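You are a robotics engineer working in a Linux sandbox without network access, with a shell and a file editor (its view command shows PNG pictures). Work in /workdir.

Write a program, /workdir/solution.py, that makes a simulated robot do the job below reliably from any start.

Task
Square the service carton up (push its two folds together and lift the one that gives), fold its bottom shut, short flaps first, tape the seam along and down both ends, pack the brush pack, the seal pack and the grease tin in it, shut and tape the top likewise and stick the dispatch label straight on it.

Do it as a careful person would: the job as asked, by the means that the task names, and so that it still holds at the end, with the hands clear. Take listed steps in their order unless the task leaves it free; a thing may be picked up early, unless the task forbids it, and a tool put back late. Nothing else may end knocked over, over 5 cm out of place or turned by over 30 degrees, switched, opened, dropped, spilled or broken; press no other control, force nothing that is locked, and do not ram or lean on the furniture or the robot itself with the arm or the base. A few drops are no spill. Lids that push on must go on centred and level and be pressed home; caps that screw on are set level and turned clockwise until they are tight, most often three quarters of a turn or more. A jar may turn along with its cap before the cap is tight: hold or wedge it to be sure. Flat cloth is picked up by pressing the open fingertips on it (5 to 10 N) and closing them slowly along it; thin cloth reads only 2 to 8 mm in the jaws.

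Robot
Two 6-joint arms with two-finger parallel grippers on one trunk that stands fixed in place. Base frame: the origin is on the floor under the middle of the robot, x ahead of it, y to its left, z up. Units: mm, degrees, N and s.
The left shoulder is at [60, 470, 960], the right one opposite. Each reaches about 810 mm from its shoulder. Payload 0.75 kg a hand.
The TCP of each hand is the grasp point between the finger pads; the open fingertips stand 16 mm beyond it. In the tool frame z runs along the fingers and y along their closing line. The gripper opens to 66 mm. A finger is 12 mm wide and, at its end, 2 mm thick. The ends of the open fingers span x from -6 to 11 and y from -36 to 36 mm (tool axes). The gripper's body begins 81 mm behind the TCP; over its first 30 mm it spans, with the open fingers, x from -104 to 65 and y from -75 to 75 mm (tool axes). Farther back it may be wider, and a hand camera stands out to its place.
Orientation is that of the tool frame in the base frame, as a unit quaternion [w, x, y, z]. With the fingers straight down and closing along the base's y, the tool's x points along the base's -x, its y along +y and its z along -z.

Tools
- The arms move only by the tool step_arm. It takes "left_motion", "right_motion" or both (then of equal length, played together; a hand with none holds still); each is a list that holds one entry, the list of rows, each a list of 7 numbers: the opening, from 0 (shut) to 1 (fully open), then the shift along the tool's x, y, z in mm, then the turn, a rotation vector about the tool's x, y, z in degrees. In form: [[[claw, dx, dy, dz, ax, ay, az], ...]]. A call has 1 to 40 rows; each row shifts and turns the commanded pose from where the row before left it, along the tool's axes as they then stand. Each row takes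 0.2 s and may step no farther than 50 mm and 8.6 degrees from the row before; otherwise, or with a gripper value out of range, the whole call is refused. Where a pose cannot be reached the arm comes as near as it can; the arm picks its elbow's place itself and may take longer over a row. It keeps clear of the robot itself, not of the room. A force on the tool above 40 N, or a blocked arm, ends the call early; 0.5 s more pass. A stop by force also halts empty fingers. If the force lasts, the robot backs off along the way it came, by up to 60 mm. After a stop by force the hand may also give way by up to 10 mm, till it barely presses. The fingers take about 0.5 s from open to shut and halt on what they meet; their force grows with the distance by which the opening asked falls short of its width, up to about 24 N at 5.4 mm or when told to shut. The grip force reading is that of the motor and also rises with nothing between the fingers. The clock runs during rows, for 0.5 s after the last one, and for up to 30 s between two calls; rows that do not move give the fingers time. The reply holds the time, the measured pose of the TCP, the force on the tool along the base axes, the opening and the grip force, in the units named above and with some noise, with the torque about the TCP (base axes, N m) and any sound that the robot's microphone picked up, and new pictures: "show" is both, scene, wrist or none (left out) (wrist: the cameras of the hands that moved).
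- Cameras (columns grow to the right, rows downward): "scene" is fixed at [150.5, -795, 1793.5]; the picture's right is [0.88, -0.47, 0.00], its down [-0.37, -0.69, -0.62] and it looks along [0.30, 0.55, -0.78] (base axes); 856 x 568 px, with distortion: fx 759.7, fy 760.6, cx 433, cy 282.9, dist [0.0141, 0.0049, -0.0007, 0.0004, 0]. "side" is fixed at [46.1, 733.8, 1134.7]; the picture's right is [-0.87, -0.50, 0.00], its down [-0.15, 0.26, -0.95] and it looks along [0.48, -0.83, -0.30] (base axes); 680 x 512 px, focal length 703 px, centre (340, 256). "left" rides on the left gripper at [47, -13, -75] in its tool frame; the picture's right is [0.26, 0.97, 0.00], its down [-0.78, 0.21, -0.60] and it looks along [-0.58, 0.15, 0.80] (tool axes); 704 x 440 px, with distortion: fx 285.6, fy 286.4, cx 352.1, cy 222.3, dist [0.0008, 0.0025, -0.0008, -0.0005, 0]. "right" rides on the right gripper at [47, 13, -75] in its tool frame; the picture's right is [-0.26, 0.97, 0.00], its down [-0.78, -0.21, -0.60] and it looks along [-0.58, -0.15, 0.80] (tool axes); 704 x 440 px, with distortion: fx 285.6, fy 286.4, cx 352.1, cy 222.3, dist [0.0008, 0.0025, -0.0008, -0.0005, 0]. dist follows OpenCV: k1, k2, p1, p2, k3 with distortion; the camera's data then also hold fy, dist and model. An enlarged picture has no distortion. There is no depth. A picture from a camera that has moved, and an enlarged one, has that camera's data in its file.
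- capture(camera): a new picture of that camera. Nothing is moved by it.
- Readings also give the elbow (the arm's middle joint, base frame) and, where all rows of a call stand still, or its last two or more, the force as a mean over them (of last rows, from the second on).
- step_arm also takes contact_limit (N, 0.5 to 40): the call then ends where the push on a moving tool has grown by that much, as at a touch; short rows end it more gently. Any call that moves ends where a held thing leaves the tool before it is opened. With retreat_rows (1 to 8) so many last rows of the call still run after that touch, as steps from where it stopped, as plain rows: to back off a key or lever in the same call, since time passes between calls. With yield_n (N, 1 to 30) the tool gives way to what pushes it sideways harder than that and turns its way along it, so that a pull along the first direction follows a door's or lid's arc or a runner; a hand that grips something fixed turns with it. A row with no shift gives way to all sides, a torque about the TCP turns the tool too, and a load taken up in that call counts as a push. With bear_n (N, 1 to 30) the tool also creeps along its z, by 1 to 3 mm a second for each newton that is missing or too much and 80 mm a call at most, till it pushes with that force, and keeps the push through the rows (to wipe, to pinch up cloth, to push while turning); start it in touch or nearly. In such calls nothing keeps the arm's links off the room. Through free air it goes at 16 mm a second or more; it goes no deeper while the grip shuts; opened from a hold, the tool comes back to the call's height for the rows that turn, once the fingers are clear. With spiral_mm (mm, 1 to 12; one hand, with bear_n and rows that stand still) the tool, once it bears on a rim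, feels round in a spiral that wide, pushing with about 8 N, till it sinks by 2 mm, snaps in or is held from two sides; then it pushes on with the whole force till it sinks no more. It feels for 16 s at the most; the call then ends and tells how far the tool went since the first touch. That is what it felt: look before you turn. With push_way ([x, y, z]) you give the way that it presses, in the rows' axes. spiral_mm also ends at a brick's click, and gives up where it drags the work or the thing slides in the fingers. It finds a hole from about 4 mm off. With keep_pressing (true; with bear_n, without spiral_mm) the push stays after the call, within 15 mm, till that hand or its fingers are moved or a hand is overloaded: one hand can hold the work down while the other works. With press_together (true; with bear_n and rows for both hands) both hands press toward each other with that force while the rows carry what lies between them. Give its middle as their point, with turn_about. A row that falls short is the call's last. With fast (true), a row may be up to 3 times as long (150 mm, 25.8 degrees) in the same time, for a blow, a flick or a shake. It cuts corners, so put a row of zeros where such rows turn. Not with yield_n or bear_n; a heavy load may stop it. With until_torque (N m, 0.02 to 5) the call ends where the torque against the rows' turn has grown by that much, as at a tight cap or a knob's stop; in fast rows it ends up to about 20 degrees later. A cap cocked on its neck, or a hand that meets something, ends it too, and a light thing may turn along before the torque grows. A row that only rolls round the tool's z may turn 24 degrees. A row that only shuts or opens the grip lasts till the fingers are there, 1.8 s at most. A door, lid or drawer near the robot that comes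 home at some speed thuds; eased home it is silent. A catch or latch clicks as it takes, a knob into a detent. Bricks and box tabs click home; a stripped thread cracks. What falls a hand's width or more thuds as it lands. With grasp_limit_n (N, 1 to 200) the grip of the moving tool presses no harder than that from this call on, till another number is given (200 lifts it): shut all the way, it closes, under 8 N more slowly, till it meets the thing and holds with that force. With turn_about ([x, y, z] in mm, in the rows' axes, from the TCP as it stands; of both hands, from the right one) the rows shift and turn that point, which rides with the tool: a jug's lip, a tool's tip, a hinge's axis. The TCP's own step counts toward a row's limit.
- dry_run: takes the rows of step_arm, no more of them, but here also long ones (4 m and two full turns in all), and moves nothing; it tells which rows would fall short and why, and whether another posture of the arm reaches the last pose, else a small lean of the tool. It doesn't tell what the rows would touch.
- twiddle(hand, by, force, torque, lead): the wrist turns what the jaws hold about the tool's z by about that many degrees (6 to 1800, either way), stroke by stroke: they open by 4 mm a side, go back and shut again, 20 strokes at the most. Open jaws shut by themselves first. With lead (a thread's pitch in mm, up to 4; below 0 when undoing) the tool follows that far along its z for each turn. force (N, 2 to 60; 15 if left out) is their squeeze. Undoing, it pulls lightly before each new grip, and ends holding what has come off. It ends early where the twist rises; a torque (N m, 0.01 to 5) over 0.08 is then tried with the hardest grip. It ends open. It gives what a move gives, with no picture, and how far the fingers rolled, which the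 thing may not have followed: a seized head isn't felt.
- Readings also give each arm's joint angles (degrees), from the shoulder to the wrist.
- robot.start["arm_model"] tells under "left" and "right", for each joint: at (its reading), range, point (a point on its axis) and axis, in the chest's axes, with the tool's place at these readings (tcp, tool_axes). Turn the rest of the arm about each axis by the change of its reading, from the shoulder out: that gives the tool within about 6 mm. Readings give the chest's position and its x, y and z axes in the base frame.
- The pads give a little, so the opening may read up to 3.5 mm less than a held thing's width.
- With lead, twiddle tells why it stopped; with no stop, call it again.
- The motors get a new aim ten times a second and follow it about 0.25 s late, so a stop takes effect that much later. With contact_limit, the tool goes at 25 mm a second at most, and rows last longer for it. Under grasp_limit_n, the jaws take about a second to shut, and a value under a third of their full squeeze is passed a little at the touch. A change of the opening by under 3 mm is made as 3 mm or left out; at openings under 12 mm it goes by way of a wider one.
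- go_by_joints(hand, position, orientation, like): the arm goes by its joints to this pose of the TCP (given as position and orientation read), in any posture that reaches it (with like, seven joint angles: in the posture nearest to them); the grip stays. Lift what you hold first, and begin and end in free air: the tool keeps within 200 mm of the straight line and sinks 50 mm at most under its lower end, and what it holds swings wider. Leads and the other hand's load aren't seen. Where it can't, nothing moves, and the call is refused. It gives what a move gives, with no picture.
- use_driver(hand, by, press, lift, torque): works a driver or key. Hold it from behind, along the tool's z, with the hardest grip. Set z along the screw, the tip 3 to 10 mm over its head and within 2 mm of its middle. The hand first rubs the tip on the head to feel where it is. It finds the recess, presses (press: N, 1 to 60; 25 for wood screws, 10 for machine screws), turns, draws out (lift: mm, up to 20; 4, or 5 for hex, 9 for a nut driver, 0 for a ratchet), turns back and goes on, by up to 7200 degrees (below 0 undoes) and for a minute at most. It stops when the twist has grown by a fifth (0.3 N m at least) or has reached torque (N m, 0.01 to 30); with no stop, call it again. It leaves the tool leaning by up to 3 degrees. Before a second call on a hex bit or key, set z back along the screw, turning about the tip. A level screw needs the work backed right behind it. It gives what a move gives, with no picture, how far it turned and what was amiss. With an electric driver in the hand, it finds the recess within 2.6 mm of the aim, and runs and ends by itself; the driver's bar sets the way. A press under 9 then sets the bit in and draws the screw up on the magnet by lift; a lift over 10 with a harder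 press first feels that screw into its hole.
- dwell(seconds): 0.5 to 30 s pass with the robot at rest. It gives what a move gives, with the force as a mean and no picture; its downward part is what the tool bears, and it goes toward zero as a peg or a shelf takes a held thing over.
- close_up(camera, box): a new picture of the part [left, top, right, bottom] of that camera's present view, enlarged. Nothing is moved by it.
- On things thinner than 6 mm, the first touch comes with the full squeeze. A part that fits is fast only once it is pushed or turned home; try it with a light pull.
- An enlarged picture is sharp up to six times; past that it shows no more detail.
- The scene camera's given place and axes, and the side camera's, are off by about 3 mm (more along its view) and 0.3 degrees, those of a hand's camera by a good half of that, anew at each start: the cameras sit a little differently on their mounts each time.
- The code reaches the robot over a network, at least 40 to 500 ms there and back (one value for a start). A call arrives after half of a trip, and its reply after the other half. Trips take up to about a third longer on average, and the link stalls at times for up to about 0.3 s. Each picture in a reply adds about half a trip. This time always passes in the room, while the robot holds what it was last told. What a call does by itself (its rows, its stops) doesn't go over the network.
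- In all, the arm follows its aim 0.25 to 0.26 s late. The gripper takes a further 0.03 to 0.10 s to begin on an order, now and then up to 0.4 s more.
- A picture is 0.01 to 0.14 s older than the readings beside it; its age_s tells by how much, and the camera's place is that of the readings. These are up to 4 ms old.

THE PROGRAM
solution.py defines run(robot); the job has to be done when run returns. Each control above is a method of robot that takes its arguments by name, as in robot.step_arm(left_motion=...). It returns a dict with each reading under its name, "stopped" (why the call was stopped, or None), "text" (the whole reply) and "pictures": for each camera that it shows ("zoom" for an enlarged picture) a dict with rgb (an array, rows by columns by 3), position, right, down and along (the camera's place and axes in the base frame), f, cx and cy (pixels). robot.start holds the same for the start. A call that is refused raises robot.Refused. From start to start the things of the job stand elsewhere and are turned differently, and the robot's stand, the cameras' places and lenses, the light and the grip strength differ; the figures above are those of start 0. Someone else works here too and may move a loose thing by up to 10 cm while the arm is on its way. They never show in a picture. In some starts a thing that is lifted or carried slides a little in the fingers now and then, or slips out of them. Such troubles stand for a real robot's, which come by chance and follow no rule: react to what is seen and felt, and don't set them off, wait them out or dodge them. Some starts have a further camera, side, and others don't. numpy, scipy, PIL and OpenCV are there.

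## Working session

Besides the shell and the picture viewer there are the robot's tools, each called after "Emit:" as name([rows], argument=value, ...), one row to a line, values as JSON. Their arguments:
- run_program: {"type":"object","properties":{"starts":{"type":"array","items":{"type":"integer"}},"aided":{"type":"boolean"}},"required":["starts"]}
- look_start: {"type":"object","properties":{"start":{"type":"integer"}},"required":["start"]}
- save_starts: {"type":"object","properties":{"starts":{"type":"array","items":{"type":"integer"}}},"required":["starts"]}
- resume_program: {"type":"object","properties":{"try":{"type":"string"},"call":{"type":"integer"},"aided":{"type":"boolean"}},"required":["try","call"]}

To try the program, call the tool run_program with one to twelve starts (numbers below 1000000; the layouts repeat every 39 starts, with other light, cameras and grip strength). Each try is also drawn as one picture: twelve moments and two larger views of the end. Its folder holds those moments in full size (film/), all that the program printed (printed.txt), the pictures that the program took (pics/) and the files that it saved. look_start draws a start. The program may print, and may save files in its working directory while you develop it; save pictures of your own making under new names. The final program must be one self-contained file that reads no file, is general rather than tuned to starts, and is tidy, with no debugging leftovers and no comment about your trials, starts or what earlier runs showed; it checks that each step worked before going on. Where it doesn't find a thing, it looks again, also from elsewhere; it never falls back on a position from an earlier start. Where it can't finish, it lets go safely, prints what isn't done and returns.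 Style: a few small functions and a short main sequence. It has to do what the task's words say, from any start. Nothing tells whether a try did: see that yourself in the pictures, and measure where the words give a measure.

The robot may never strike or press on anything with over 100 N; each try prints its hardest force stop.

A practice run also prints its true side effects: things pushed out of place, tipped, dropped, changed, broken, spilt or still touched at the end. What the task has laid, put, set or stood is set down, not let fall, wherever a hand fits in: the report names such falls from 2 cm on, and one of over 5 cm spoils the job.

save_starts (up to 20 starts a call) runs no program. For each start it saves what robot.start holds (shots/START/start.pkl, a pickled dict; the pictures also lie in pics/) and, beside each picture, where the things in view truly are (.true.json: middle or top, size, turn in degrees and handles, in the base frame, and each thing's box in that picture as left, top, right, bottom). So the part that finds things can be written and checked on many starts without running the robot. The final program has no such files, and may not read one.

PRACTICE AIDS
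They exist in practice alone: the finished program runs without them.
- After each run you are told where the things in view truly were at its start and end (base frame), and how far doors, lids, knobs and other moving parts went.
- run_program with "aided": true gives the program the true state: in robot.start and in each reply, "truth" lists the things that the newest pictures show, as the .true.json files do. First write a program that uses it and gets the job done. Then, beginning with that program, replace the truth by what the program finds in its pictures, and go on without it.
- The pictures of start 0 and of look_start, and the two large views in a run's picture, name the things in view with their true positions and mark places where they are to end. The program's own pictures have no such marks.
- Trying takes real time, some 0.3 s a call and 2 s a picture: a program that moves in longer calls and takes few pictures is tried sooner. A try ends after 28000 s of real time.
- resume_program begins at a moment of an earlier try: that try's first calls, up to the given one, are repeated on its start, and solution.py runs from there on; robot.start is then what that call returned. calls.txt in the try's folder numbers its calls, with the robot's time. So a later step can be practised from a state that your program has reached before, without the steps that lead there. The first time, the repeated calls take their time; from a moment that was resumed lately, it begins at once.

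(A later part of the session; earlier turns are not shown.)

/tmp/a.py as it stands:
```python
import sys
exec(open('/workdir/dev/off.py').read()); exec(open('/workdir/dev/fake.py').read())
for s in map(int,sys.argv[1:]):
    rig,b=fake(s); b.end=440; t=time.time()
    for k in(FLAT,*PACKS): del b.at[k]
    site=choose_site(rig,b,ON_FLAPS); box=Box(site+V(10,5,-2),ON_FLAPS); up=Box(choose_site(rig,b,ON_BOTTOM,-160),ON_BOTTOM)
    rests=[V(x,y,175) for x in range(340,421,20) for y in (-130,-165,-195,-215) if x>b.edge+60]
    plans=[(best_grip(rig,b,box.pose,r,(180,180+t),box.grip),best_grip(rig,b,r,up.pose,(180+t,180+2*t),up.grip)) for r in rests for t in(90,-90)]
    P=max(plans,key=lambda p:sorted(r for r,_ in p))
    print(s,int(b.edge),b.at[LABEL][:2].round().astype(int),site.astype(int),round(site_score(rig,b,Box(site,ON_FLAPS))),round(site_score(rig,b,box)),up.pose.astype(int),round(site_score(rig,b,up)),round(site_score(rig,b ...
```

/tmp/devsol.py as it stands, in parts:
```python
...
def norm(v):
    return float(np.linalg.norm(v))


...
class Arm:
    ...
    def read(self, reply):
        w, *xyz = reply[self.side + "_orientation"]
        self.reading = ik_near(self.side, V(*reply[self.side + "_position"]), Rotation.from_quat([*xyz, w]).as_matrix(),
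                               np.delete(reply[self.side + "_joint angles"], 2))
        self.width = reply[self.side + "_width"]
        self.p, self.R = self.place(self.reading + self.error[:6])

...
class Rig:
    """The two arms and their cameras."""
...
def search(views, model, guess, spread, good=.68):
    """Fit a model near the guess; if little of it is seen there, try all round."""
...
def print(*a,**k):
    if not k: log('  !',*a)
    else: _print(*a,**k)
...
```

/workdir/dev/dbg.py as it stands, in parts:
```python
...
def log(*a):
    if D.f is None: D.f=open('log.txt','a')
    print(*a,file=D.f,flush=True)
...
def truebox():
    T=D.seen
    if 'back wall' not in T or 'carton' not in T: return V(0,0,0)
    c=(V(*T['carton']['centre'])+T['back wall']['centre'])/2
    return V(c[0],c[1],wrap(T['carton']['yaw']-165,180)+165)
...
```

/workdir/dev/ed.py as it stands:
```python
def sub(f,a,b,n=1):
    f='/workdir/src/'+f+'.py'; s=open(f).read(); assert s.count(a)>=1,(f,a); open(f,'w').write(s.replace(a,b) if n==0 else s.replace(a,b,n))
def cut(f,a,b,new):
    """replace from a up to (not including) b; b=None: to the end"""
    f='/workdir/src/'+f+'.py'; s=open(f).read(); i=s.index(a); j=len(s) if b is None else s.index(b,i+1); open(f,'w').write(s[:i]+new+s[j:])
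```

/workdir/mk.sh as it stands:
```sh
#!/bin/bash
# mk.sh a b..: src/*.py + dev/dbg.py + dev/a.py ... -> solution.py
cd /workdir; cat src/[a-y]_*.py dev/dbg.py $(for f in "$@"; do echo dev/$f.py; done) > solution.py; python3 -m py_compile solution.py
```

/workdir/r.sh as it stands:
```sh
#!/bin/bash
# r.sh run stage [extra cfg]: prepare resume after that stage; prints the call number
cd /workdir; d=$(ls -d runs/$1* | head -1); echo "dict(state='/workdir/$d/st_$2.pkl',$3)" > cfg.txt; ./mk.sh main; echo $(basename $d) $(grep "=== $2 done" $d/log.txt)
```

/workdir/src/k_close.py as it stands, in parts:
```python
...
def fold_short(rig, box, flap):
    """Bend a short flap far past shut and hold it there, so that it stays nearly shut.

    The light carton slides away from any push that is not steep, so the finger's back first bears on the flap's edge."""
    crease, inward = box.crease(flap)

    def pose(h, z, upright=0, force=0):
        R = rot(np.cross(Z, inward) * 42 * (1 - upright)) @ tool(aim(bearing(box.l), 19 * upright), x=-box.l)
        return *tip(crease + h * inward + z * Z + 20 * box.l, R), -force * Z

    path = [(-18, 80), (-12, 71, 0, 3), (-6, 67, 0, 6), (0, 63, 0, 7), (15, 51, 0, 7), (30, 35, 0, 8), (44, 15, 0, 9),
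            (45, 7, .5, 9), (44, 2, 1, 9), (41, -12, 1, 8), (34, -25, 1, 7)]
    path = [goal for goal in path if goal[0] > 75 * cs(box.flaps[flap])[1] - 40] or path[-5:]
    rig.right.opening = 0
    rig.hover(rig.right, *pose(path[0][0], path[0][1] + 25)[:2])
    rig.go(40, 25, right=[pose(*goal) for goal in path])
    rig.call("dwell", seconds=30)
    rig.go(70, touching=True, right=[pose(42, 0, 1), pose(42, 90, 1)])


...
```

```bash
cd /workdir && cp bak/final_105.py solution.py; sed -n '150,287p' runs/106_start218/log.txt | grep -v "^#" | cut -c1-200 | head -60
```

```text
  > choose_site [ 350. -220.  163.] score 3 
  ! a move was stopped: stopped in row 5 (left hand): the force on the tool passed its limit at 40 N (the readings are from after the stop); the commanded pose is now the measured one; trying again
  > search [ 358. -222.  163.   90.   -1.    3.   -0.   -2.] share 0.69 true [ 361.5 -226.   161. ] c[385, -153, 792] y-19 t90 W89 B90,.,90,90 T1,0,2,0 
  > search [ 359. -223.  163.   90.   -1.    3.    0.   -2.] share 0.69 true [ 361.5 -226.   161. ] c[385, -153, 792] y-19 t90 W89 B90,.,90,90 T1,0,2,0 
=== flip done call=365 t=1232
  > search [ 360. -224.  163.   91.   -1.  -26.    0.  -28.] share 0.69 true [ 363.  -226.5  162. ] c[385, -153, 792] y-18 t90 W89 B90,.,90,90 T1,0,-24,-25 
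=== spread done call=386 t=1321
  > Box.shows brush pack False 0 
  > Bench.locate brush pack [349.7 154.1  13.2] true [357. 152.  13.] 
  > Kind.find brush pack [350.9 153.6  13.8] true [357. 152.  13.] 
  > Rig.grip l 44.3 8.4 
  > Bench.locate brush pack [290.9 -12.  -89.3] true [297. -14. -90.] (13s)
  > Kind.find brush pack [291.4 -12.1 -89.1] true [297. -14. -90.] 
  > Rig.grip r 44.3 9.3 
  > search [ 359. -224.  163.   91.    0.  -25.   -0.  -27.] share 0.69 true [ 363.  -226.5  162. ] c[385, -153, 792] y-18 t90 W. B.,.,.,. T.,.,.,. 
  > Box.shows brush pack True 2280 
=== brush done call=446 t=1506
  > Box.shows seal pack False 0 
  > Bench.locate seal pack [327.7 297.2  56.4] true [336. 295.  58.] 
  > Kind.find seal pack [328.2 297.1  58.7] true [336. 295.  58.] 
  > Rig.grip l 51.0 8.7 
  > Bench.locate seal pack [291.4 -10.8 -88. ] true [298. -12. -88.] (12s)
  > Kind.find seal pack [292.7 -10.2 -87.4] true [298. -12. -88.] 
  > Rig.grip r 51.0 8.2 
  > search [ 358. -224.  163.   91.    1.  -25.   -1.  -27.] share 0.70 true [ 363.  -226.5  162. ] c[385, -153, 792] y-18 t90 W. B.,.,.,. T.,.,.,. 
  > Box.shows seal pack True 2485 
=== seal done call=505 t=1683
  > Box.shows grease tin False 0 
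  > Bench.locate grease tin [545.8 204.3  -0.5] true [555. 202. 141.] 
  > Kind.find grease tin [546.8 205.9  -0.5] true [555. 202. 141.] 
  > Rig.grip l 49.1 8.7 
  > Bench.locate grease tin [290.3 -11.7   0.4] true [ 298.  -12. -158.] (12s)
  > Kind.find grease tin [291.3  -9.4   0.3] true [ 298.  -12. -158.] 
  > Rig.grip r 48.9 8.9 
  > search [ 359. -224.  163.   91.    1.  -25.   -1.  -27.] share 0.69 true [ 363.  -226.5  162. ] c[385, -153, 792] y-18 t90 W. B.,.,.,. T.,.,.,. 
  > Box.shows grease tin True 1876 
=== tin done call=562 t=1842
  > search [ 388. -231.  163.   91.    0.  -25.   70.  -27.] share 0.68 true [ 392.5 -233.   163. ] c[413, -159, 792] y-17 t90 W. B.,.,.,. T.,.,.,. 
  > search [ 385. -229.  163.   91.   80.  -25.   70.  -27.] share 0.71 true [ 390. -231.  163.] c[412, -157, 792] y-17 t90 W. B.,.,.,. T.,.,.,. 
=== shorts2 done call=590 t=1992
```

```bash
cd /workdir && sed -n '150,182p;276,287p' runs/106_start218/log.txt | cut -c1-260; cat s.sh g.sh
```

```text
  > choose_site [ 350. -220.  163.] score 3 
#312 carry:1624 L[ 470  -40 1067] e[ 1  0 -7] F[  6 -10   0] w65.7   c[363, -83, 866] y175 t90 W89 B90,90,90,90 T1,.,2,.
#314 carry:1624 L[ 308  -27 1055] e[0 6 5] F[ 5 -9 -2] w65.7   c[363, -83, 866] y175 t90 W89 B90,90,90,90 T.,0,2,.
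#315 carry:1624 L[306 -35 939] e[-2 -2  5] F[0 0 3] w65.7   
#316 carry:1624 L[309 -33 934] e[1 0 0] F[0 0 3] w65.7   
#320 carry:1624 R[ 293 -270  936] e[2 1 2] F[ 1 -2  3] w65.7   c[363, -83, 866] y175 t90 W89 B90,90,90,90 T.,0,2,0
#321 carry:1625 L[308 -59 908] e[ 2 -1  4] F[-4 37  5] w65.9 R[ 296 -249  904] e[ 3 -2  0] F[ -5 -30   6] w65.9   c[364, -83, 866] y176 t90 W89 B90,90,90,90 T.,0,1,0
#322 carry:1626 L[ 451 -124  930] e[ 4  0 -1] F[-8 26  1] w65.9 R[ 429 -313  931] e[-1  0  0] F[ -8 -14   3] w65.9   c[412, -141, 880] y-75 t90 W89 B90,90,90,90 T.,0,0,0
#323 carry:1627 L[ 453 -123  927] e[ 7  2 26] F[-1  2  0] w65.7 R[ 432 -313  923] e[ 2 -1 22] F[ 1 -1 -2] w65.7 STOP stopped in row 4 (left hand): the force on the tool passed its limit at 40 N (the readings  c[418, -143, 867] y-176 t91 W89 B90,90,90,90 T.,0,0
#324 carry:1629 L[ 447 -100  920] e[ -2   0 -11] F[ 12 -12  -5] w65.7 R[ 426 -337  930] e[-2  1 -1] F[ 0  1 -6] w65.7   c[420, -140, 854] y-95 t91 W89 B90,90,90,90 T.,0,0,0
#328 carry:1624 L[376 -94 890] e[ 3 -2  9] F[-5  7  5] w65.7   
#329 carry:1624 L[376 -94 891] e[ 4 -1 10] F[10 -9  8] w65.7   
#330 carry:1624 R[ 428 -339 1047] e[ 1 -1 -3] F[ 0  1 -5] w65.7   c[420, -140, 854] y-95 t91 W89 B90,90,90,90 T1,0,0,.
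#333 carry:1624 R[ 354 -331  883] e[3 0 2] F[-4  0  4] w65.7   c[420, -140, 854] y-95 t91 W89 B90,90,90,90 T.,0,0,0
#334 carry:1625 L[ 366 -116  840] e[ -4   1 -11] F[-3 26  3] w65.7 R[ 355 -307  849] e[ 1 -1 -2] F[  1 -23   4] w65.9   c[422, -141, 854] y-95 t91 W89 B90,90,90,90 T1,0,0,0
#335 carry:1626 L[ 370 -127  846] e[ -8   3 -16] F[-4 27  4] w65.5 R[ 325 -310  863] e[2 0 1] F[ -7 -14   6] w65.9   c[382, -157, 795] y-18 t83 W89 B90,90,90,90 T1,0,2,0
#336 carry:1627 L[ 373 -129  845] e[-4  1 13] F[3 0 1] w65.9 R[ 326 -314  843] e[ 3 -3 11] F[ 0 -3  0] w65.7 STOP stopped in row 6 (right hand): the force on the tool passed its limit at 44 N (the reading  c[385, -154, 792] y-19 t90 W89 B90,90,90,90 T1,0,2,0
#337 carry:1629 L[ 379 -105  845] e[ -6   0 -17] F[  8 -12 -10] w65.7 R[ 313 -334  862] e[-2  1 -1] F[ 3  1 -8] w65.7   c[385, -153, 792] y-19 t90 W89 B90,.,90,90 T1,0,2,0
#338 views_of:735 L[ 376 -100  844] e[  -3    5 -206] F[-4  1  1] w65.7 STOP stopped in row 5 (left hand): the force on the tool passed its limit at 40 N (the readings  
  ! a move was stopped: stopped in row 5 (left hand): the force on the tool passed its limit at 40 N (the readings are from after the stop); the commanded pose is now the measured one; trying again
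#340 back_off:1839 R[ 310 -344  868] e[ 0  1 -4] F[ 4  0 -8] w65.7   
#341 let_go:1849 R[ 308 -346 1052] e[-2 -2  2] F[ 2  1 -5] w65.7   c[385, -153, 792] y-19 t90 W89 B90,90,90,. T1,0,2,0
#343 back_off:1839 L[372 -93 852] e[-8 -4 -3] F[  6 -15  -2] w65.7   
#344 let_go:1849 L[ 384  -87 1044] e[12  6 -6] F[-1  0 -5] w65.7   c[385, -153, 792] y-19 t90 W89 B.,.,90,90 T1,0,2,0
  > search [ 358. -222.  163.   90.   -1.    3.   -0.   -2.] share 0.69 true [ 361.5 -226.   161. ] c[385, -153, 792] y-19 t90 W89 B90,.,90,90 T1,0,2,0 
  > search [ 359. -223.  163.   90.   -1.    3.    0.   -2.] share 0.69 true [ 361.5 -226.   161. ] c[385, -153, 792] y-19 t90 W89 B90,.,90,90 T1,0,2,0 
=== flip done call=365 t=1232
#369 spread_longs:1691 L[ 321 -136  952] e[ 3 -1  3] F[ 1 -1  1] w39.9   
#371 spread_longs:1691 R[ 336 -289  951] e[-1  3  2] F[0 1 4] w39.9   
#372 both:1685 L[339 -84 909] e[ 4 -1  3] F[ 2  2 14] w39.9 R[ 319 -342  906] e[-2  1  0] F[-6 -5 17] w40.1   c[385, -153, 792] y-19 t90 W89 B90,.,90,90 T1,0,-43,-47
#374 both:1685 L[ 327 -109  949] e[ 0 -3 -4] F[ 1 -1 -3] w39.9 R[ 329 -319  956] e[1 2 3] F[ 0  0 -6] w39.9   c[385, -153, 792] y-18 t90 W89 B90,.,90,90 T1,0,-24,-25
  > search [ 360. -224.  163.   91.   -1.  -26.    0.  -28.] share 0.69 true [ 363.  -226.5  162. ] c[385, -153, 792] y-18 t90 W89 B90,.,90,90 T1,0,-24,-25 
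=== spread done call=386 t=1321
=== tin done call=562 t=1842
#563 fold_short:1363 R[ 476 -239 1040] e[  0  -2 -10] F[-6 -4 -1] w0.0   c[385, -153, 792] y-18 t90 W89 B.,90,90,90 T1,0,-24,-25
#564 fold_short:1363 R[ 475 -235  957] e[-1  2  0] F[0 0 3] w0.0   
#565 fold_short:1364 R[ 433 -234  826] e[-2 -3 -6] F[-8 -3  5] w0.0   c[412, -159, 792] y-17 t90 W89 B90,90,90,90 T.,116,-23,-25
#567 fold_short:1366 R[ 428 -230  944] e[ 1 -1 -3] F[ 1  0 -4] w0.0   c[413, -159, 792] y-17 t90 W89 B.,90,90,90 T1,70,-23,-25
  > search [ 388. -231.  163.   91.    0.  -25.   70.  -27.] share 0.68 true [ 392.5 -233.   163. ] c[413, -159, 792] y-17 t90 W. B.,.,.,. T.,.,.,. 
#577 fold_short:1363 R[ 284 -177 1041] e[ 1  0 -9] F[-7 -5 -2] w0.0   c[413, -159, 792] y-17 t90 W89 B90,.,90,90 T1,70,-23,-25
#578 fold_short:1363 R[ 282 -178  958] e[ 0 -1  0] F[0 0 3] w0.0   
#579 fold_short:1364 R[ 318 -194  829] e[-2 -1 -3] F[ 2 -1  7] w0.0   c[413, -159, 792] y-17 t90 W89 B90,90,90,90 T132,70,-23,-25
#581 fold_short:1366 R[ 329 -196  947] e[ 0 -1  0] F[ 0  1 -5] w0.0   c[412, -157, 792] y-17 t90 W89 B90,.,90,90 T83,70,-23,-25
  > search [ 385. -229.  163.   91.   80.  -25.   70.  -27.] share 0.71 true [ 390. -231.  163.] c[412, -157, 792] y-17 t90 W. B.,.,.,. T.,.,.,. 
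=== shorts2 done call=590 t=1992
#!/bin/bash
# s.sh N [cols] [lines]: summary of runs N
cd /workdir; for d in runs/$1*; do echo "$(basename $d): $(grep '===' $d/log.txt | tail -1 | cut -c5-) $(grep -E '> lay_tape|> take_gun' $d/log.txt | sed 's/  > lay_tape //; s/  > take_gun grip /g/; s/ q\[.*//; s/([0-9]*s)//; s/True/T/; s/False/F/' | tr '\n' ' ')"; grep -E "EXC|^  !" $d/log.txt | sed "s/a move was stopped: stopped in row//; s/the force on the tool passed its limit at//; s/ (the readings.*one//; s/; the commanded pose is now the measured one//; s/; trying again//; s/  */ /g; s/\[ /[/g; s/[(']//g; s/),//g" | cut -c1-${2:-150} | uniq | tail -${3:-4}; done
#!/bin/bash
# g.sh run from-regex n [cols]: n log lines from the first match on
cd /workdir; sed 's/stopped in row/row/; s/the force on the tool//; s/ (the readings.*//; s/  */ /g; s/\[ /[/g; s/, / /g; s/heard: //' runs/$1/log.txt | grep -m1 -A$3 -E "$2" | tail -n ${5:-999} | cut -c1-${4:-160}
```

```bash
cd /workdir && cat > dev/split.py <<'E'
_go=Rig.go
def go(self,*a,**k):
    if sys._getframe(1).f_code.co_name=='fold_short' and a==(40,25):
        for i,g in enumerate(k['right']): _go(self,40,25,i>0,right=g); log('   S',i,np.round(truebox(),1))
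    else: _go(self,*a,**k)
Rig.go=go
E
grep -n "^import\|^def \|^for " dev/dbg.py | head -30; ./r.sh 106 tin "stop='shorts2'"; ./mk.sh split main
```

```text
2:import pickle, os, traceback, time
6:def log(*a):
9:def note(r):
17:def cstate():
22:def where():
26:def _move(s,*a,**k):
46:def keep(v,tag=''):
51:def snap(name,P,size=400):
57:def run(robot):
62:import io
68:def save_state(S,name):
75:def load_state(path,robot):
89:def truebox():
94:def spy(name,fmt):
105:def tr(k):
121:def _sight(r,s):
129:def fit_edges(*a,**k):
132:def top_view(*a):
136:def print(*a,**k):
139:def stages(robot,L):
106_start218 === tin done call=562 t=1842
```

Emit:
resume_program(try="106_start218", call=562, aided=true)

```text
start 218: the program ran to its end; ended at 1842 s after 0 calls; force stops 3, the hardest at 44 N; side effects: none; picture: runs/107_start218/film.png
truly, at the start (base frame, mm): service carton middle [436.0, -185.0, 742.0], turned -99.0 degrees; brush pack middle [357.0, 152.0, 755.0], turned 13.0 degrees; service carton inside top [392.0, -178.0, 818.0], turned -99.0 degrees; seal pack middle [336.0, 295.0, 753.0], turned 58.0 degrees; grease tin middle [555.0, 202.0, 757.0], turned 141.0 degrees; dispatch label middle [446.0, 27.0, 815.0], turned -98.0 degrees; label feeder middle [472.0, 23.0, 777.0], turned -98.0 degrees; service carton left bottom flap middle [358.0, -136.0, 748.0], turned to 0.0 degrees (shut 90.0, open 0.0); service carton front bottom flap middle [349.0, -170.0, 742.0], turned to 0.0 degrees (shut 90.0, open 0.0); service carton left wall middle [442.0, -150.0, 748.0], turned to 2.0 degrees (shut 90.0, open 0.0); service carton back bottom flap middle [325.0, -318.0, 751.0], turned to 0.0 degrees (shut 90.0, open 0.0); service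 carton left top flap middle [526.0, -164.0, 748.0], turned to 0.0 degrees (shut 90.0, open 0.0); service carton back wall middle [412.0, -333.0, 751.0], turned to 178.0 degrees (shut 90.0, open 0.0); service carton front top flap middle [524.0, -199.0, 742.0], turned to 0.0 degrees (shut 90.0, open 0.0); service carton right bottom flap middle [323.0, -354.0, 744.0], turned to -0.0 degrees (shut 90.0, open 0.0); service carton right wall middle [407.0, -368.0, 744.0], turned to 2.0 degrees (shut 90.0, open 0.0)
truly, at the end (base frame, mm): service carton middle [385.0, -153.0, 792.0], turned -18.0 degrees; brush pack middle [306.0, -182.0, 762.0], turned 72.0 degrees; service carton inside top [362.0, -226.0, 748.0], turned -18.0 degrees; seal pack middle [431.0, -220.0, 760.0], turned 74.0 degrees; grease tin middle [371.0, -194.0, 761.0], turned -27.0 degrees; dispatch label middle [444.0, 30.0, 815.0], turned -100.0 degrees
truly, parts that move: service carton left bottom flap turns from 90 (shut) to 0 (open) degrees: 0 at the start, 0 to 128.7 on the way, 89.9 at the end; service carton front bottom flap turns from 90 (shut) to 0 (open) degrees: 0 at the start, -12.9 to 90.3 on the way, 90.2 at the end; service carton left wall turns from 90 (shut) to 0 (open) degrees: 2 at the start, 2 to 134.3 on the way, 89 at the end; service carton back bottom flap turns from 90 (shut) to 0 (open) degrees: 0 at the start, -16.9 to 90.4 on the way, 90.1 at the end; service carton left top flap turns from 90 (shut) to 0 (open) degrees: 0 at the start, 0 to 1.4 on the way, 1 at the end; service carton back wall turns from 90 (shut) to 0 (open) degrees: 178 at the start, 45.7 to 178 on the way, 91 at the end; service carton front top flap turns from 90 (shut) to 0 (open) degrees: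 0 at the start, -44.9 to 4.5 on the way, -23.5 at the end; service carton right bottom flap turns from 90 (shut) to 0 (open) degrees: -0 at the start, -0 to 134.5 on the way, 89.9 at the end
EXC NameError("name 'sys' is not defined")
```

```bash
cd /workdir && sed -i '1i import sys' dev/split.py && ./mk.sh split main
```

```text
(no output)
```

Emit:
resume_program(try="106_start218", call=562, aided=true)

```text
start 218: the program ran to its end; ended at 2008 s after 48 calls; force stops 0; side effects: none; picture: runs/108_start218/film.png
truly, at the start (base frame, mm): service carton middle [436.0, -185.0, 742.0], turned -99.0 degrees; brush pack middle [357.0, 152.0, 755.0], turned 13.0 degrees; service carton inside top [392.0, -178.0, 818.0], turned -99.0 degrees; seal pack middle [336.0, 295.0, 753.0], turned 58.0 degrees; grease tin middle [555.0, 202.0, 757.0], turned 141.0 degrees; dispatch label middle [446.0, 27.0, 815.0], turned -98.0 degrees; label feeder middle [472.0, 23.0, 777.0], turned -98.0 degrees; service carton left bottom flap middle [358.0, -136.0, 748.0], turned to 0.0 degrees (shut 90.0, open 0.0); service carton front bottom flap middle [349.0, -170.0, 742.0], turned to 0.0 degrees (shut 90.0, open 0.0); service carton left wall middle [442.0, -150.0, 748.0], turned to 2.0 degrees (shut 90.0, open 0.0); service carton back bottom flap middle [325.0, -318.0, 751.0], turned to 0.0 degrees (shut 90.0, open 0.0); service carton left top flap middle [526.0, -164.0, 748.0], turned to 0.0 degrees (shut 90.0, open 0.0); service carton back wall middle [412.0, -333.0, 751.0], turned to 178.0 degrees (shut 90.0, open 0.0); service carton front top flap middle [524.0, -199.0, 742.0], turned to 0.0 degrees (shut 90.0, open 0.0); service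 carton right bottom flap middle [323.0, -354.0, 744.0], turned to -0.0 degrees (shut 90.0, open 0.0); service carton right wall middle [407.0, -368.0, 744.0], turned to 2.0 degrees (shut 90.0, open 0.0)
truly, at the end (base frame, mm): service carton middle [410.0, -157.0, 792.0], turned -17.0 degrees; brush pack middle [324.0, -186.0, 762.0], turned 74.0 degrees; grease tin middle [391.0, -199.0, 760.0], turned -26.0 degrees; dispatch label middle [444.0, 30.0, 815.0], turned -100.0 degrees
truly, parts that move: service carton left bottom flap turns from 90 (shut) to 0 (open) degrees: 0 at the start, 0 to 89.9 on the way, 89.7 at the end; service carton front bottom flap turns from 90 (shut) to 0 (open) degrees: 0 at the start, 0 to 90.1 on the way, 90 at the end; service carton left wall turns from 90 (shut) to 0 (open) degrees: 2 at the start, 2 to 89 on the way, 89 at the end; service carton back bottom flap turns from 90 (shut) to 0 (open) degrees: 0 at the start, 0 to 90.1 on the way, 90 at the end; service carton left top flap turns from 90 (shut) to 0 (open) degrees: 0 at the start, 0 to 133.5 on the way, 80.7 at the end; service carton back wall turns from 90 (shut) to 0 (open) degrees: 178 at the start, 91 to 178 on the way, 91 at the end; service carton front top flap turns from 90 (shut) to 0 (open) degrees: 0 at the start, -23.5 to 0 on the way, -23.4 at the end; service carton right bottom flap turns from 90 (shut) to 0 (open) degrees: -0 at the start, -0 to 89.8 on the way, 89.7 at the end
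```

```bash
cd /workdir; cut -c1-175 runs/108*/log.txt | sed 's/ t90 W89 B[0-9.,]*//; s/  */ /g' | head -50
```

```text
#563 fold_short:1363 R[ 477 -239 1040] e[ 1 -2 -11] F[-5 -4 -1] w0.0 c[385, -153, 792] y-18 T1,0,-24,-25
#564 fold_short:1363 R[ 474 -235 958] e[-2 2 0] F[0 2 4] w0.0 
#565 fold_short:1364 R[ 477 -240 932] e[ 1 -3 0] F[-1 1 4] w0.0 
 S 0 [ 363. -226.5 162. ]
#566 fold_short:1364 R[ 471 -238 922] e[ 1 -2 -2] F[1 1 5] w0.0 c[385, -152, 792] y-18 T1,0,-24,-25
 S 1 [ 363. -226. 162.]
#567 fold_short:1364 R[ 469 -237 922] e[ 5 -4 2] F[ 4 2 13] w0.0 c[385, -152, 792] y-18 T1,1,-24,-25
 S 2 [ 363. -226. 162.]
#568 fold_short:1364 R[ 464 -236 922] e[ 6 -4 6] F[ 4 1 17] w0.0 c[385, -152, 792] y-18 T1,5,-24,-25
 S 3 [ 363. -226. 162.]
#569 fold_short:1364 R[ 454 -233 920] e[10 -5 16] F[ 0 -3 30] w0.0 c[385, -152, 792] y-18 T1,13,-24,-25
 S 4 [ 363. -226. 162.]
#570 fold_short:1364 R[ 429 -226 882] e[-1 -2 -5] F[2 2 6] w0.0 c[408, -159, 792] y-17 T1,63,-23,-25
 S 5 [ 387. -233. 163.]
#571 fold_short:1364 R[ 416 -223 862] e[ 0 -4 -6] F[0 0 4] w0.0 c[408, -159, 792] y-17 T1,83,-23,-25
 S 6 [ 387. -233. 163.]
#572 fold_short:1364 R[ 418 -228 856] e[-2 -4 -7] F[-1 1 -1] w0.0 c[408, -159, 792] y-17 T1,90,-23,-25
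 S 7 [ 387. -233. 163.]
#573 fold_short:1364 R[ 423 -232 852] e[-2 -4 -7] F[-7 -4 3] w0.0 c[408, -159, 792] y-17 T1,94,-23,-25
 S 8 [ 387. -233. 163.]
#574 fold_short:1364 R[ 426 -232 840] e[-2 -3 -5] F[0 0 5] w0.0 c[408, -159, 792] y-17 T1,105,-23,-25
 S 9 [ 387. -233. 163.]
#575 fold_short:1364 R[ 432 -233 826] e[-3 -2 -5] F[-8 -3 5] w0.0 c[410, -159, 792] y-17 T1,116,-23,-25
 S 10 [ 389. -233. 163.]
#577 fold_short:1366 R[ 428 -229 944] e[ 1 -1 -3] F[ 1 0 -5] w0.0 c[412, -159, 792] y-17 T1,70,-23,-25
 > search [ 387. -231. 164. 91. 0. -25. 70. -27.] share 0.70 true [ 391. -233. 163.] c[412, -159, 792] y-17 t90 W. B.,.,.,. T.,.,.,. 
#587 fold_short:1363 R[ 283 -179 1041] e[ 2 -1 -9] F[-7 -5 -2] w0.0 c[412, -159, 792] y-17 T1,70,-23,-25
#588 fold_short:1363 R[ 280 -177 957] e[-2 0 -1] F[0 0 2] w0.0 
#589 fold_short:1364 R[ 283 -180 933] e[ 2 -2 0] F[1 1 3] w0.0 c[412, -159, 792] y-17 T1,70,-23,-25
 S 0 [ 391. -233. 163.]
#590 fold_short:1364 R[ 290 -181 924] e[ 3 -2 0] F[-8 -5 3] w0.0 c[412, -159, 792] y-17 T2,70,-23,-25
 S 1 [ 391. -233. 163.]
#591 fold_short:1364 R[ 297 -182 923] e[ 4 -2 3] F[-8 -8 10] w0.0 c[412, -159, 792] y-17 T6,70,-23,-25
 S 2 [ 391. -233. 163.]
#592 fold_short:1364 R[ 303 -184 922] e[ 4 -2 6] F[-7 -8 16] w0.0 c[412, -159, 792] y-17 T11,70,-23,-25
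 S 3 [ 391. -233. 163.]
#593 fold_short:1364 R[ 320 -189 913] e[ 7 -2 9] F[ 0 -5 15] w0.0 c[409, -158, 799] y-17 T35,70,-23,-25
 S 4 [ 388. -232. 163.]
#594 fold_short:1364 R[ 331 -191 885] e[ 3 -1 -3] F[-6 -3 6] w0.0 c[412, -158, 792] y-16 T54,70,-23,-25
 S 5 [ 392. -232.5 164. ]
#595 fold_short:1364 R[ 341 -194 863] e[ 0 0 -4] F[-9 -3 5] w0.0 c[412, -158, 792] y-16 T77,70,-23,-25
 S 6 [ 392. -232.5 164. ]
#596 fold_short:1364 R[ 336 -197 860] e[ 0 -2 -4] F[8 5 2] w0.0 c[412, -158, 792] y-16 T86,70,-23,-25
 S 7 [ 392. -232.5 164. ]
#597 fold_short:1364 R[ 328 -200 856] e[-1 -3 -3] F[8 3 2] w0.0 c[412, -158, 792] y-16 T93,70,-23,-25
 S 8 [ 392. -232.5 164. ]
#598 fold_short:1364 R[ 325 -199 843] e[-1 -3 -2] F[4 0 7] w0.0 c[412, -158, 792] y-16 T110,70,-23,-25
 S 9 [ 391.5 -232. 164. ]
#599 fold_short:1364 R[ 319 -197 830] e[-1 -3 -2] F[ 2 -1 8] w0.0 c[412, -158, 792] y-16 T129,70,-23,-25
 S 10 [ 391.5 -232. 164. ]
```

```bash
cd /workdir && cat > /tmp/e.py <<'E'
exec(open('/workdir/dev/ed.py').read())
sub('k_close','''(-6, 67, 0, 6), (0, 63, 0, 7), (15, 51, 0, 7), (30, 35, 0, 8), (44, 15, 0, 9),
            (45, 7, .5, 9),''','''(-6, 67, 0, 6), (0, 65, 0, 6), (15, 61, 0, 5), (30, 51, 0, 5), (42, 35, 0, 5),
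            (46, 15, 0, 9), (45, 7, .5, 9),''')
E
python3 /tmp/e.py; ./mk.sh split main
```

```text
(no output)
```

Emit:
resume_program(try="106_start218", call=562, aided=true)

```text
start 218: the program ran to its end; ended at 2009 s after 50 calls; force stops 0; side effects: none; picture: runs/109_start218/film.png
truly, at the start (base frame, mm): service carton middle [436.0, -185.0, 742.0], turned -99.0 degrees; brush pack middle [357.0, 152.0, 755.0], turned 13.0 degrees; service carton inside top [392.0, -178.0, 818.0], turned -99.0 degrees; seal pack middle [336.0, 295.0, 753.0], turned 58.0 degrees; grease tin middle [555.0, 202.0, 757.0], turned 141.0 degrees; dispatch label middle [446.0, 27.0, 815.0], turned -98.0 degrees; label feeder middle [472.0, 23.0, 777.0], turned -98.0 degrees; service carton left bottom flap middle [358.0, -136.0, 748.0], turned to 0.0 degrees (shut 90.0, open 0.0); service carton front bottom flap middle [349.0, -170.0, 742.0], turned to 0.0 degrees (shut 90.0, open 0.0); service carton left wall middle [442.0, -150.0, 748.0], turned to 2.0 degrees (shut 90.0, open 0.0); service carton back bottom flap middle [325.0, -318.0, 751.0], turned to 0.0 degrees (shut 90.0, open 0.0); service carton left top flap middle [526.0, -164.0, 748.0], turned to 0.0 degrees (shut 90.0, open 0.0); service carton back wall middle [412.0, -333.0, 751.0], turned to 178.0 degrees (shut 90.0, open 0.0); service carton front top flap middle [524.0, -199.0, 742.0], turned to 0.0 degrees (shut 90.0, open 0.0); service carton right bottom flap middle [323.0, -354.0, 744.0], turned to -0.0 degrees (shut 90.0, open 0.0); service carton right wall middle [407.0, -368.0, 744.0], turned to 2.0 degrees (shut 90.0, open 0.0)
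truly, at the end (base frame, mm): service carton middle [393.0, -151.0, 792.0], turned -17.0 degrees; brush pack middle [314.0, -181.0, 762.0], turned 73.0 degrees; grease tin middle [380.0, -193.0, 760.0], turned -27.0 degrees; dispatch label middle [444.0, 30.0, 815.0], turned -100.0 degrees
truly, parts that move: service carton left bottom flap turns from 90 (shut) to 0 (open) degrees: 0 at the start, 0 to 89.9 on the way, 89.7 at the end; service carton front bottom flap turns from 90 (shut) to 0 (open) degrees: 0 at the start, 0 to 90.1 on the way, 90 at the end; service carton left wall turns from 90 (shut) to 0 (open) degrees: 2 at the start, 2 to 89 on the way, 89 at the end; service carton back bottom flap turns from 90 (shut) to 0 (open) degrees: 0 at the start, 0 to 90.1 on the way, 90 at the end; service carton left top flap turns from 90 (shut) to 0 (open) degrees: 0 at the start, 0 to 134.3 on the way, 81.2 at the end; service carton back wall turns from 90 (shut) to 0 (open) degrees: 178 at the start, 91 to 178 on the way, 91 at the end; service carton front top flap turns from 90 (shut) to 0 (open) degrees: 0 at the start, -23.5 to 0 on the way, -23.5 at the end; service carton right bottom flap turns from 90 (shut) to 0 (open) degrees: -0 at the start, -0 to 89.8 on the way, 89.7 at the end
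```

```bash
cd /workdir; cat > sp.sh <<'E'
#!/bin/bash
# sp.sh RUN: compact log of split short folds
cd /workdir; grep -E "^#.*fold_short|^ +S |search|EXC|!" runs/$1*/log.txt | sed -E 's/ t9[0-9] W[0-9.]+ B[0-9.,]*//; s/fold_short:[0-9]+ //; s/ w0.0//; s/c\[[^]]*\] y-?[0-9]+//; s/  */ /g; s/\[ /[/g; s/R\[[^]]*\] //' | awk '/^ ?S /{print p, $0; p=""; next} /^#/{p=$0; next} {print}' | cut -c1-130
E
chmod +x sp.sh; ./sp.sh 109
```

```text
#565 e[1 -2 0] F[-1 1 4]   S 0 [363. -226.5 162. ]
#566 e[1 -2 -2] F[1 1 5] T1,0,-24,-25  S 1 [363. -226. 162.]
#567 e[5 -3 2] F[4 2 13] T1,1,-24,-25  S 2 [363. -226. 162.]
#568 e[2 -3 4] F[6 4 7] T1,8,-24,-25  S 3 [363. -226. 162.]
#569 e[4 -3 5] F[6 4 6] T1,18,-24,-25  S 4 [363. -226. 162.]
#570 e[2 -3 7] F[-3 -2 15] T1,33,-24,-25  S 5 [363. -226. 162.]
#571 e[0 0 -1] F[-1 2 7] T1,59,-24,-25  S 6 [372. -227. 163.]
#572 e[-1 -2 -6] F[0 1 6] T1,81,-24,-25  S 7 [372. -227. 163.]
#573 e[-2 -3 -7] F[-1 2 -1] T1,90,-24,-25  S 8 [372. -227. 163.]
#574 e[-2 -3 -6] F[-7 -2 4] T1,95,-24,-25  S 9 [372. -227. 163.]
#575 e[-2 -3 -5] F[-1 2 5] T1,109,-24,-25  S 10 [372. -227. 163.]
#576 e[-2 -2 -5] F[-7 -3 4] T1,123,-24,-25  S 11 [373.5 -227. 163. ]
 > search [372. -226. 164. 91. -1. -25. 75. -27.] share 0.70 true [375.5 -227. 164. ] T.,.,.,. 
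#590 e[0 1 1] F[2 0 2] T1,75,-24,-25  S 0 [375.5 -227. 164. ]
#591 e[2 1 -1] F[-7 -5 2]   S 1 [375.5 -227. 164. ]
#592 e[3 1 3] F[-8 -8 11] T6,75,-24,-25  S 2 [375.5 -227. 164. ]
#593 e[2 1 4] F[-7 -6 12] T10,75,-24,-25  S 3 [375.5 -227. 164. ]
#594 e[1 2 4] F[-7 -5 11] T21,75,-24,-25  S 4 [375.5 -227. 164. ]
#595 e[5 1 4] F[-3 -6 10] T38,75,-24,-25  S 5 [375.5 -227. 164. ]
#596 e[3 2 1] F[-5 -3 6] T55,75,-24,-25  S 6 [375.5 -227. 164. ]
#597 e[4 2 -3] F[1 1 6] T77,75,-24,-25  S 7 [375.5 -227. 164. ]
#598 e[0 -1 -4] F[9 3 3] T87,75,-24,-25  S 8 [375.5 -227. 164. ]
#599 e[-1 -1 -3] F[8 4 1] T93,75,-24,-25  S 9 [375.5 -227. 164. ]
#600 e[-2 -1 -3] F[4 0 6] T111,75,-24,-25  S 10 [375. -227. 164.]
#601 e[-2 -1 -3] F[3 -1 7] T130,75,-24,-25  S 11 [374.5 -227. 163. ]
 > search [368. -223. 163. 91. 80. -25. 75. -27.] share 0.69 true [371.5 -224.5 163. ] T.,.,.,. 
```

```bash
cd /workdir && sed -n '54,69p' runs/106_start218/log.txt | grep -E "search|1364" | sed -E 's/  */ /g' | cut -c1-170; ./r.sh 106 stand "stop='shorts'"; ./mk.sh split main
```

```text
 > search [ 349. -168. 174. 85. -2. -14. -1. -9.] share 0.74 true [ 352.5 -171. 173. ] c[368, -96, 866] y173 t90 W85 B0,0,-13,-7 T.,0,1,0 
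#161 fold_short:1364 R[ 423 -159 904] e[-2 -2 0] F[-7 -3 5] w0.0 c[367, -93, 866] y172 t90 W87 B126,0,-13,-7 T1,.,1,0
 > search [ 353. -165. 172. 87. 0. -14. 76. -8.] share 0.74 true [ 358.5 -167. 172. ] c[372, -91, 866] y172 t90 W. B.,.,.,. T.,.,.,. 
#176 fold_short:1364 R[ 281 -142 904] e[ 0 -2 0] F[ 2 -1 7] w0.0 c[371, -90, 867] y173 t90 W88 B77,131,-13,-7 T.,0,1,1
 > search [ 347. -162. 174. 88. 76. -15. 75. -8.] share 0.74 true [ 352.5 -163.5 174. ] c[363, -87, 866] y174 t90 W. B.,.,.,. T.,.,.,. 
106_start218 === stand done call=154 t=490
```

Emit:
resume_program(try="106_start218", call=154, aided=true)

```text
start 218: the program ran to its end; ended at 675 s after 56 calls; force stops 0; side effects: none; picture: runs/110_start218/film.png
truly, at the start (base frame, mm): service carton middle [436.0, -185.0, 742.0], turned -99.0 degrees; brush pack middle [357.0, 152.0, 755.0], turned 13.0 degrees; service carton inside top [392.0, -178.0, 818.0], turned -99.0 degrees; seal pack middle [336.0, 295.0, 753.0], turned 58.0 degrees; grease tin middle [555.0, 202.0, 757.0], turned 141.0 degrees; dispatch label middle [446.0, 27.0, 815.0], turned -98.0 degrees; label feeder middle [472.0, 23.0, 777.0], turned -98.0 degrees; service carton left bottom flap middle [358.0, -136.0, 748.0], turned to 0.0 degrees (shut 90.0, open 0.0); service carton front bottom flap middle [349.0, -170.0, 742.0], turned to 0.0 degrees (shut 90.0, open 0.0); service carton left wall middle [442.0, -150.0, 748.0], turned to 2.0 degrees (shut 90.0, open 0.0); service carton back bottom flap middle [325.0, -318.0, 751.0], turned to 0.0 degrees (shut 90.0, open 0.0); service carton left top flap middle [526.0, -164.0, 748.0], turned to 0.0 degrees (shut 90.0, open 0.0); service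 carton back wall middle [412.0, -333.0, 751.0], turned to 178.0 degrees (shut 90.0, open 0.0); service carton front top flap middle [524.0, -199.0, 742.0], turned to 0.0 degrees (shut 90.0, open 0.0); service carton right bottom flap middle [323.0, -354.0, 744.0], turned to -0.0 degrees (shut 90.0, open 0.0); service carton right wall middle [407.0, -368.0, 744.0], turned to 2.0 degrees (shut 90.0, open 0.0)
truly, at the end (base frame, mm): service carton middle [366.0, -89.0, 866.0], turned 174.0 degrees; brush pack middle [357.0, 152.0, 755.0], turned 13.0 degrees; service carton inside top [357.0, -166.0, 911.0], turned 174.0 degrees; seal pack middle [336.0, 295.0, 753.0], turned 58.0 degrees; grease tin middle [555.0, 202.0, 757.0], turned 141.0 degrees; dispatch label middle [446.0, 27.0, 815.0], turned -98.0 degrees
truly, parts that move: service carton left bottom flap turns from 90 (shut) to 0 (open) degrees: 0 at the start, 0 to 127.1 on the way, 76.4 at the end; service carton front bottom flap turns from 90 (shut) to 0 (open) degrees: 0 at the start, -12.9 to 0.4 on the way, -12.8 at the end; service carton left wall turns from 90 (shut) to 0 (open) degrees: 2 at the start, 2 to 134.3 on the way, 87.4 at the end; service carton back bottom flap turns from 90 (shut) to 0 (open) degrees: 0 at the start, -16.9 to 0 on the way, -6.7 at the end; service carton left top flap turns from 90 (shut) to 0 (open) degrees: 0 at the start, 0 to 1.4 on the way, 1.3 at the end; service carton back wall turns from 90 (shut) to 0 (open) degrees: 178 at the start, 45.7 to 178 on the way, 92.6 at the end; service carton front top flap turns from 90 (shut) to 0 (open) degrees: 0 at the start, 0 to 2.7 on the way, 0.9 at the end; service carton right bottom flap turns from 90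 (shut) to 0 (open) degrees: -0 at the start, -0 to 130.5 on the way, 78.7 at the end
```

```bash
cd /workdir; sed -i 's/ t9\[0-9\] W\[0-9.\]+ B\[0-9.,\]\*//' sp.sh; ./sp.sh 110 | sed -E 's/ T[-0-9.,]*//'
```

```text
sed: -e expression #1, char 0: no previous regular expression
```

```bash
cd /workdir && cat > sp.sh <<'E'
#!/bin/bash
# sp.sh RUN: compact log of split short folds
cd /workdir; grep -E "^#.*fold_short|^ +S |search|EXC|!" runs/$1*/log.txt | sed -E 's/fold_short:[0-9]+ //; s/ w0.0//; s/c\[[^]]*\] y-?[0-9]+//; s/ t[0-9]+ W[0-9.]+//; s/  */ /g; s/\[ /[/g; s/R\[[^]]*\] //' | awk '/^ ?S /{print p, $0; p=""; next} /^#/{p=$0; next} {print}' | cut -c1-130
E
./sp.sh 110 | sed -E 's/ T[-0-9.,]*//'
```

```text
#161 e[0 -2 3] F[-1 1 3]   S 0 [352.5 -171. 173. ]
#162 e[0 -3 2] F[1 1 3]   S 1 [352.5 -171. 173. ]
#163 e[2 -3 6] F[6 6 8] B3,0,-13,-7  S 2 [352.5 -171. 173. ]
#164 e[2 -3 7] F[6 7 9] B8,0,-13,-7  S 3 [352.5 -171. 173. ]
#165 e[2 -4 8] F[6 5 7] B19,0,-13,-7  S 4 [352.5 -171.5 173. ]
#166 e[0 -1 10] F[2 4 9] B33,0,-13,-7  S 5 [352.5 -169. 173. ]
#167 e[-2 -1 3] F[-1 1 8] B60,0,-13,-7  S 6 [358.5 -170.5 173. ]
#168 e[-2 -2 -1] F[0 1 9] B76,0,-13,-7  S 7 [352.5 -169.5 173. ]
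#169 e[-2 -3 -2] F[-2 -1 -1] B87,0,-13,-7  S 8 [355. -169.5 173. ]
#170 e[-2 -3 -3] F[-8 -5 2] B94,0,-13,-7  S 9 [355. -169.5 173. ]
#171 e[-3 -3 -1] F[1 1 5] B108,0,-13,-7  S 10 [356. -169.5 173. ]
#172 e[-2 -2 -1] F[-5 -3 5] B124,0,-13,-7  S 11 [357.5 -169.5 173. ]
 > search [356. -166. 173. 87. -0. -14. 75. -9.] share 0.73 true [361. -168.5 173. ] B.,.,.,. 
#188 e[-1 -1 4] F[0 1 3]   S 0 [361. -168.5 173. ]
#189 e[1 -2 1] F[1 1 6]   S 1 [361. -168.5 173. ]
#190 e[1 0 5] F[-7 -6 8] B76,4,-13,-7  S 2 [362. -167. 173.]
#191 e[0 0 7] F[-7 -5 8] B76,8,-13,-7  S 3 [362. -167. 173.]
#192 e[0 0 8] F[-8 -4 7] B76,19,-13,-7  S 4 [362. -167. 173.]
#193 e[2 -1 6] F[-5 -5 6] B76,39,-13,-7  S 5 [359. -167.5 173. ]
#194 e[3 -1 3] F[-5 -4 4] B76,60,-13,-7  S 6 [355. -167. 173.]
#195 e[1 -2 -2] F[1 2 7] B76,78,-13,-7  S 7 [362. -167.5 173. ]
#196 e[1 -3 -2] F[8 5 4] B76,88,-13,-7  S 8 [360. -168. 173.]
#197 e[-2 -4 -1] F[6 5 2] B76,94,-13,-7  S 9 [357.5 -168.5 173. ]
#198 e[-2 -4 -1] F[3 -1 7] B76,111,-13,-7  S 10 [357. -168.5 173. ]
#199 e[-2 -3 1] F[3 -1 6] B76,127,-13,-7  S 11 [356. -167.5 173. ]
 > search [349. -163. 174. 87. 75. -14. 74. -9.] share 0.74 true [354. -165. 174.] B.,.,.,. 
```

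```bash
cd /workdir && cat > /tmp/f.py <<'E'
import glob,re,numpy as np
for f in sorted(glob.glob('/workdir/runs/*/log.txt')):
    if int(f.split('/')[3][:3])<88: continue
    o=[]
    for l in open(f):
        if 'carry:' in l and 'L[' in l and 'R[' in l:
            F=[np.array(x.split(),float) for x in re.findall(r'F\[([^\]]*)\]',l)]
            m=max(np.linalg.norm(x) for x in F)
            if 'STOP' in l: o.append('S')
            elif m>20: o.append(str(int(m)))
    if o: print(f.split('/')[3],' '.join(o))
E
python3 /tmp/f.py; cat runs/105_start200/printed.txt; cat runs/105_start230/printed.txt
```

```text
106_start218 37 27 S 26 27 S
a move was stopped: stopped in row 3 (left hand): the force on the tool passed its limit at 40 N (the readings are from after the stop); the commanded pose is now the measured one; trying again
The carton is packed, taped and labelled.
a move was refused: it found no way there; nothing moved; trying again
the seal pack has been moved; trying again
a move was refused: it found no way there; nothing moved; trying again
The carton is packed, taped and labelled.
```

```bash
cd /workdir && ls runs | tail -60 | tr '\n' ' '; cat > /tmp/f.py <<'E'
import glob,re,numpy as np
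for f in sorted(glob.glob('/workdir/runs/*/log.txt')):
    if int(f.split('/')[3][:3])<70: continue
    o=[]
    for l in open(f):
        if re.search(r'(carry|turn_over|quarter\w*|roll_\w*):',l) and 'L[' in l and 'R[' in l:
            F=[np.array(x.split(),float) for x in re.findall(r'F\[([^\]]*)\]',l)]
            m=max(np.linalg.norm(x) for x in F)
            if 'STOP' in l: o.append('S')
            elif m>20: o.append(str(int(m)))
    if o: print(f.split('/')[3],' '.join(o))
E
python3 /tmp/f.py
```

```text
092_start9 093_start9 094_start9 095_start0 095_start17 095_start19 095_start33 095_start5 095_start6 096_start0 096_start17 096_start19 096_start2 096_start33 096_start5 096_start6 096_start8 097_start48 097_start49 097_start5 097_start51 097_start53 097_start62 097_start67 097_start70 097_start73 097_start8 098_start62 099_start62 100_start100 100_start105 101_start118 101_start123 101_start124 101_start130 101_start132 101_start136 101_start137 101_start141 101_start145 101_start147 101_start153 101_start154 102_start123 102_start132 102_start136 102_start141 103_start123 104_start123 105_start200 105_start206 105_start212 105_start218 105_start224 105_start230 106_start218 107_start218 108_start218 109_start218 110_start218 106_start218 37 27 S 26 27 S
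```

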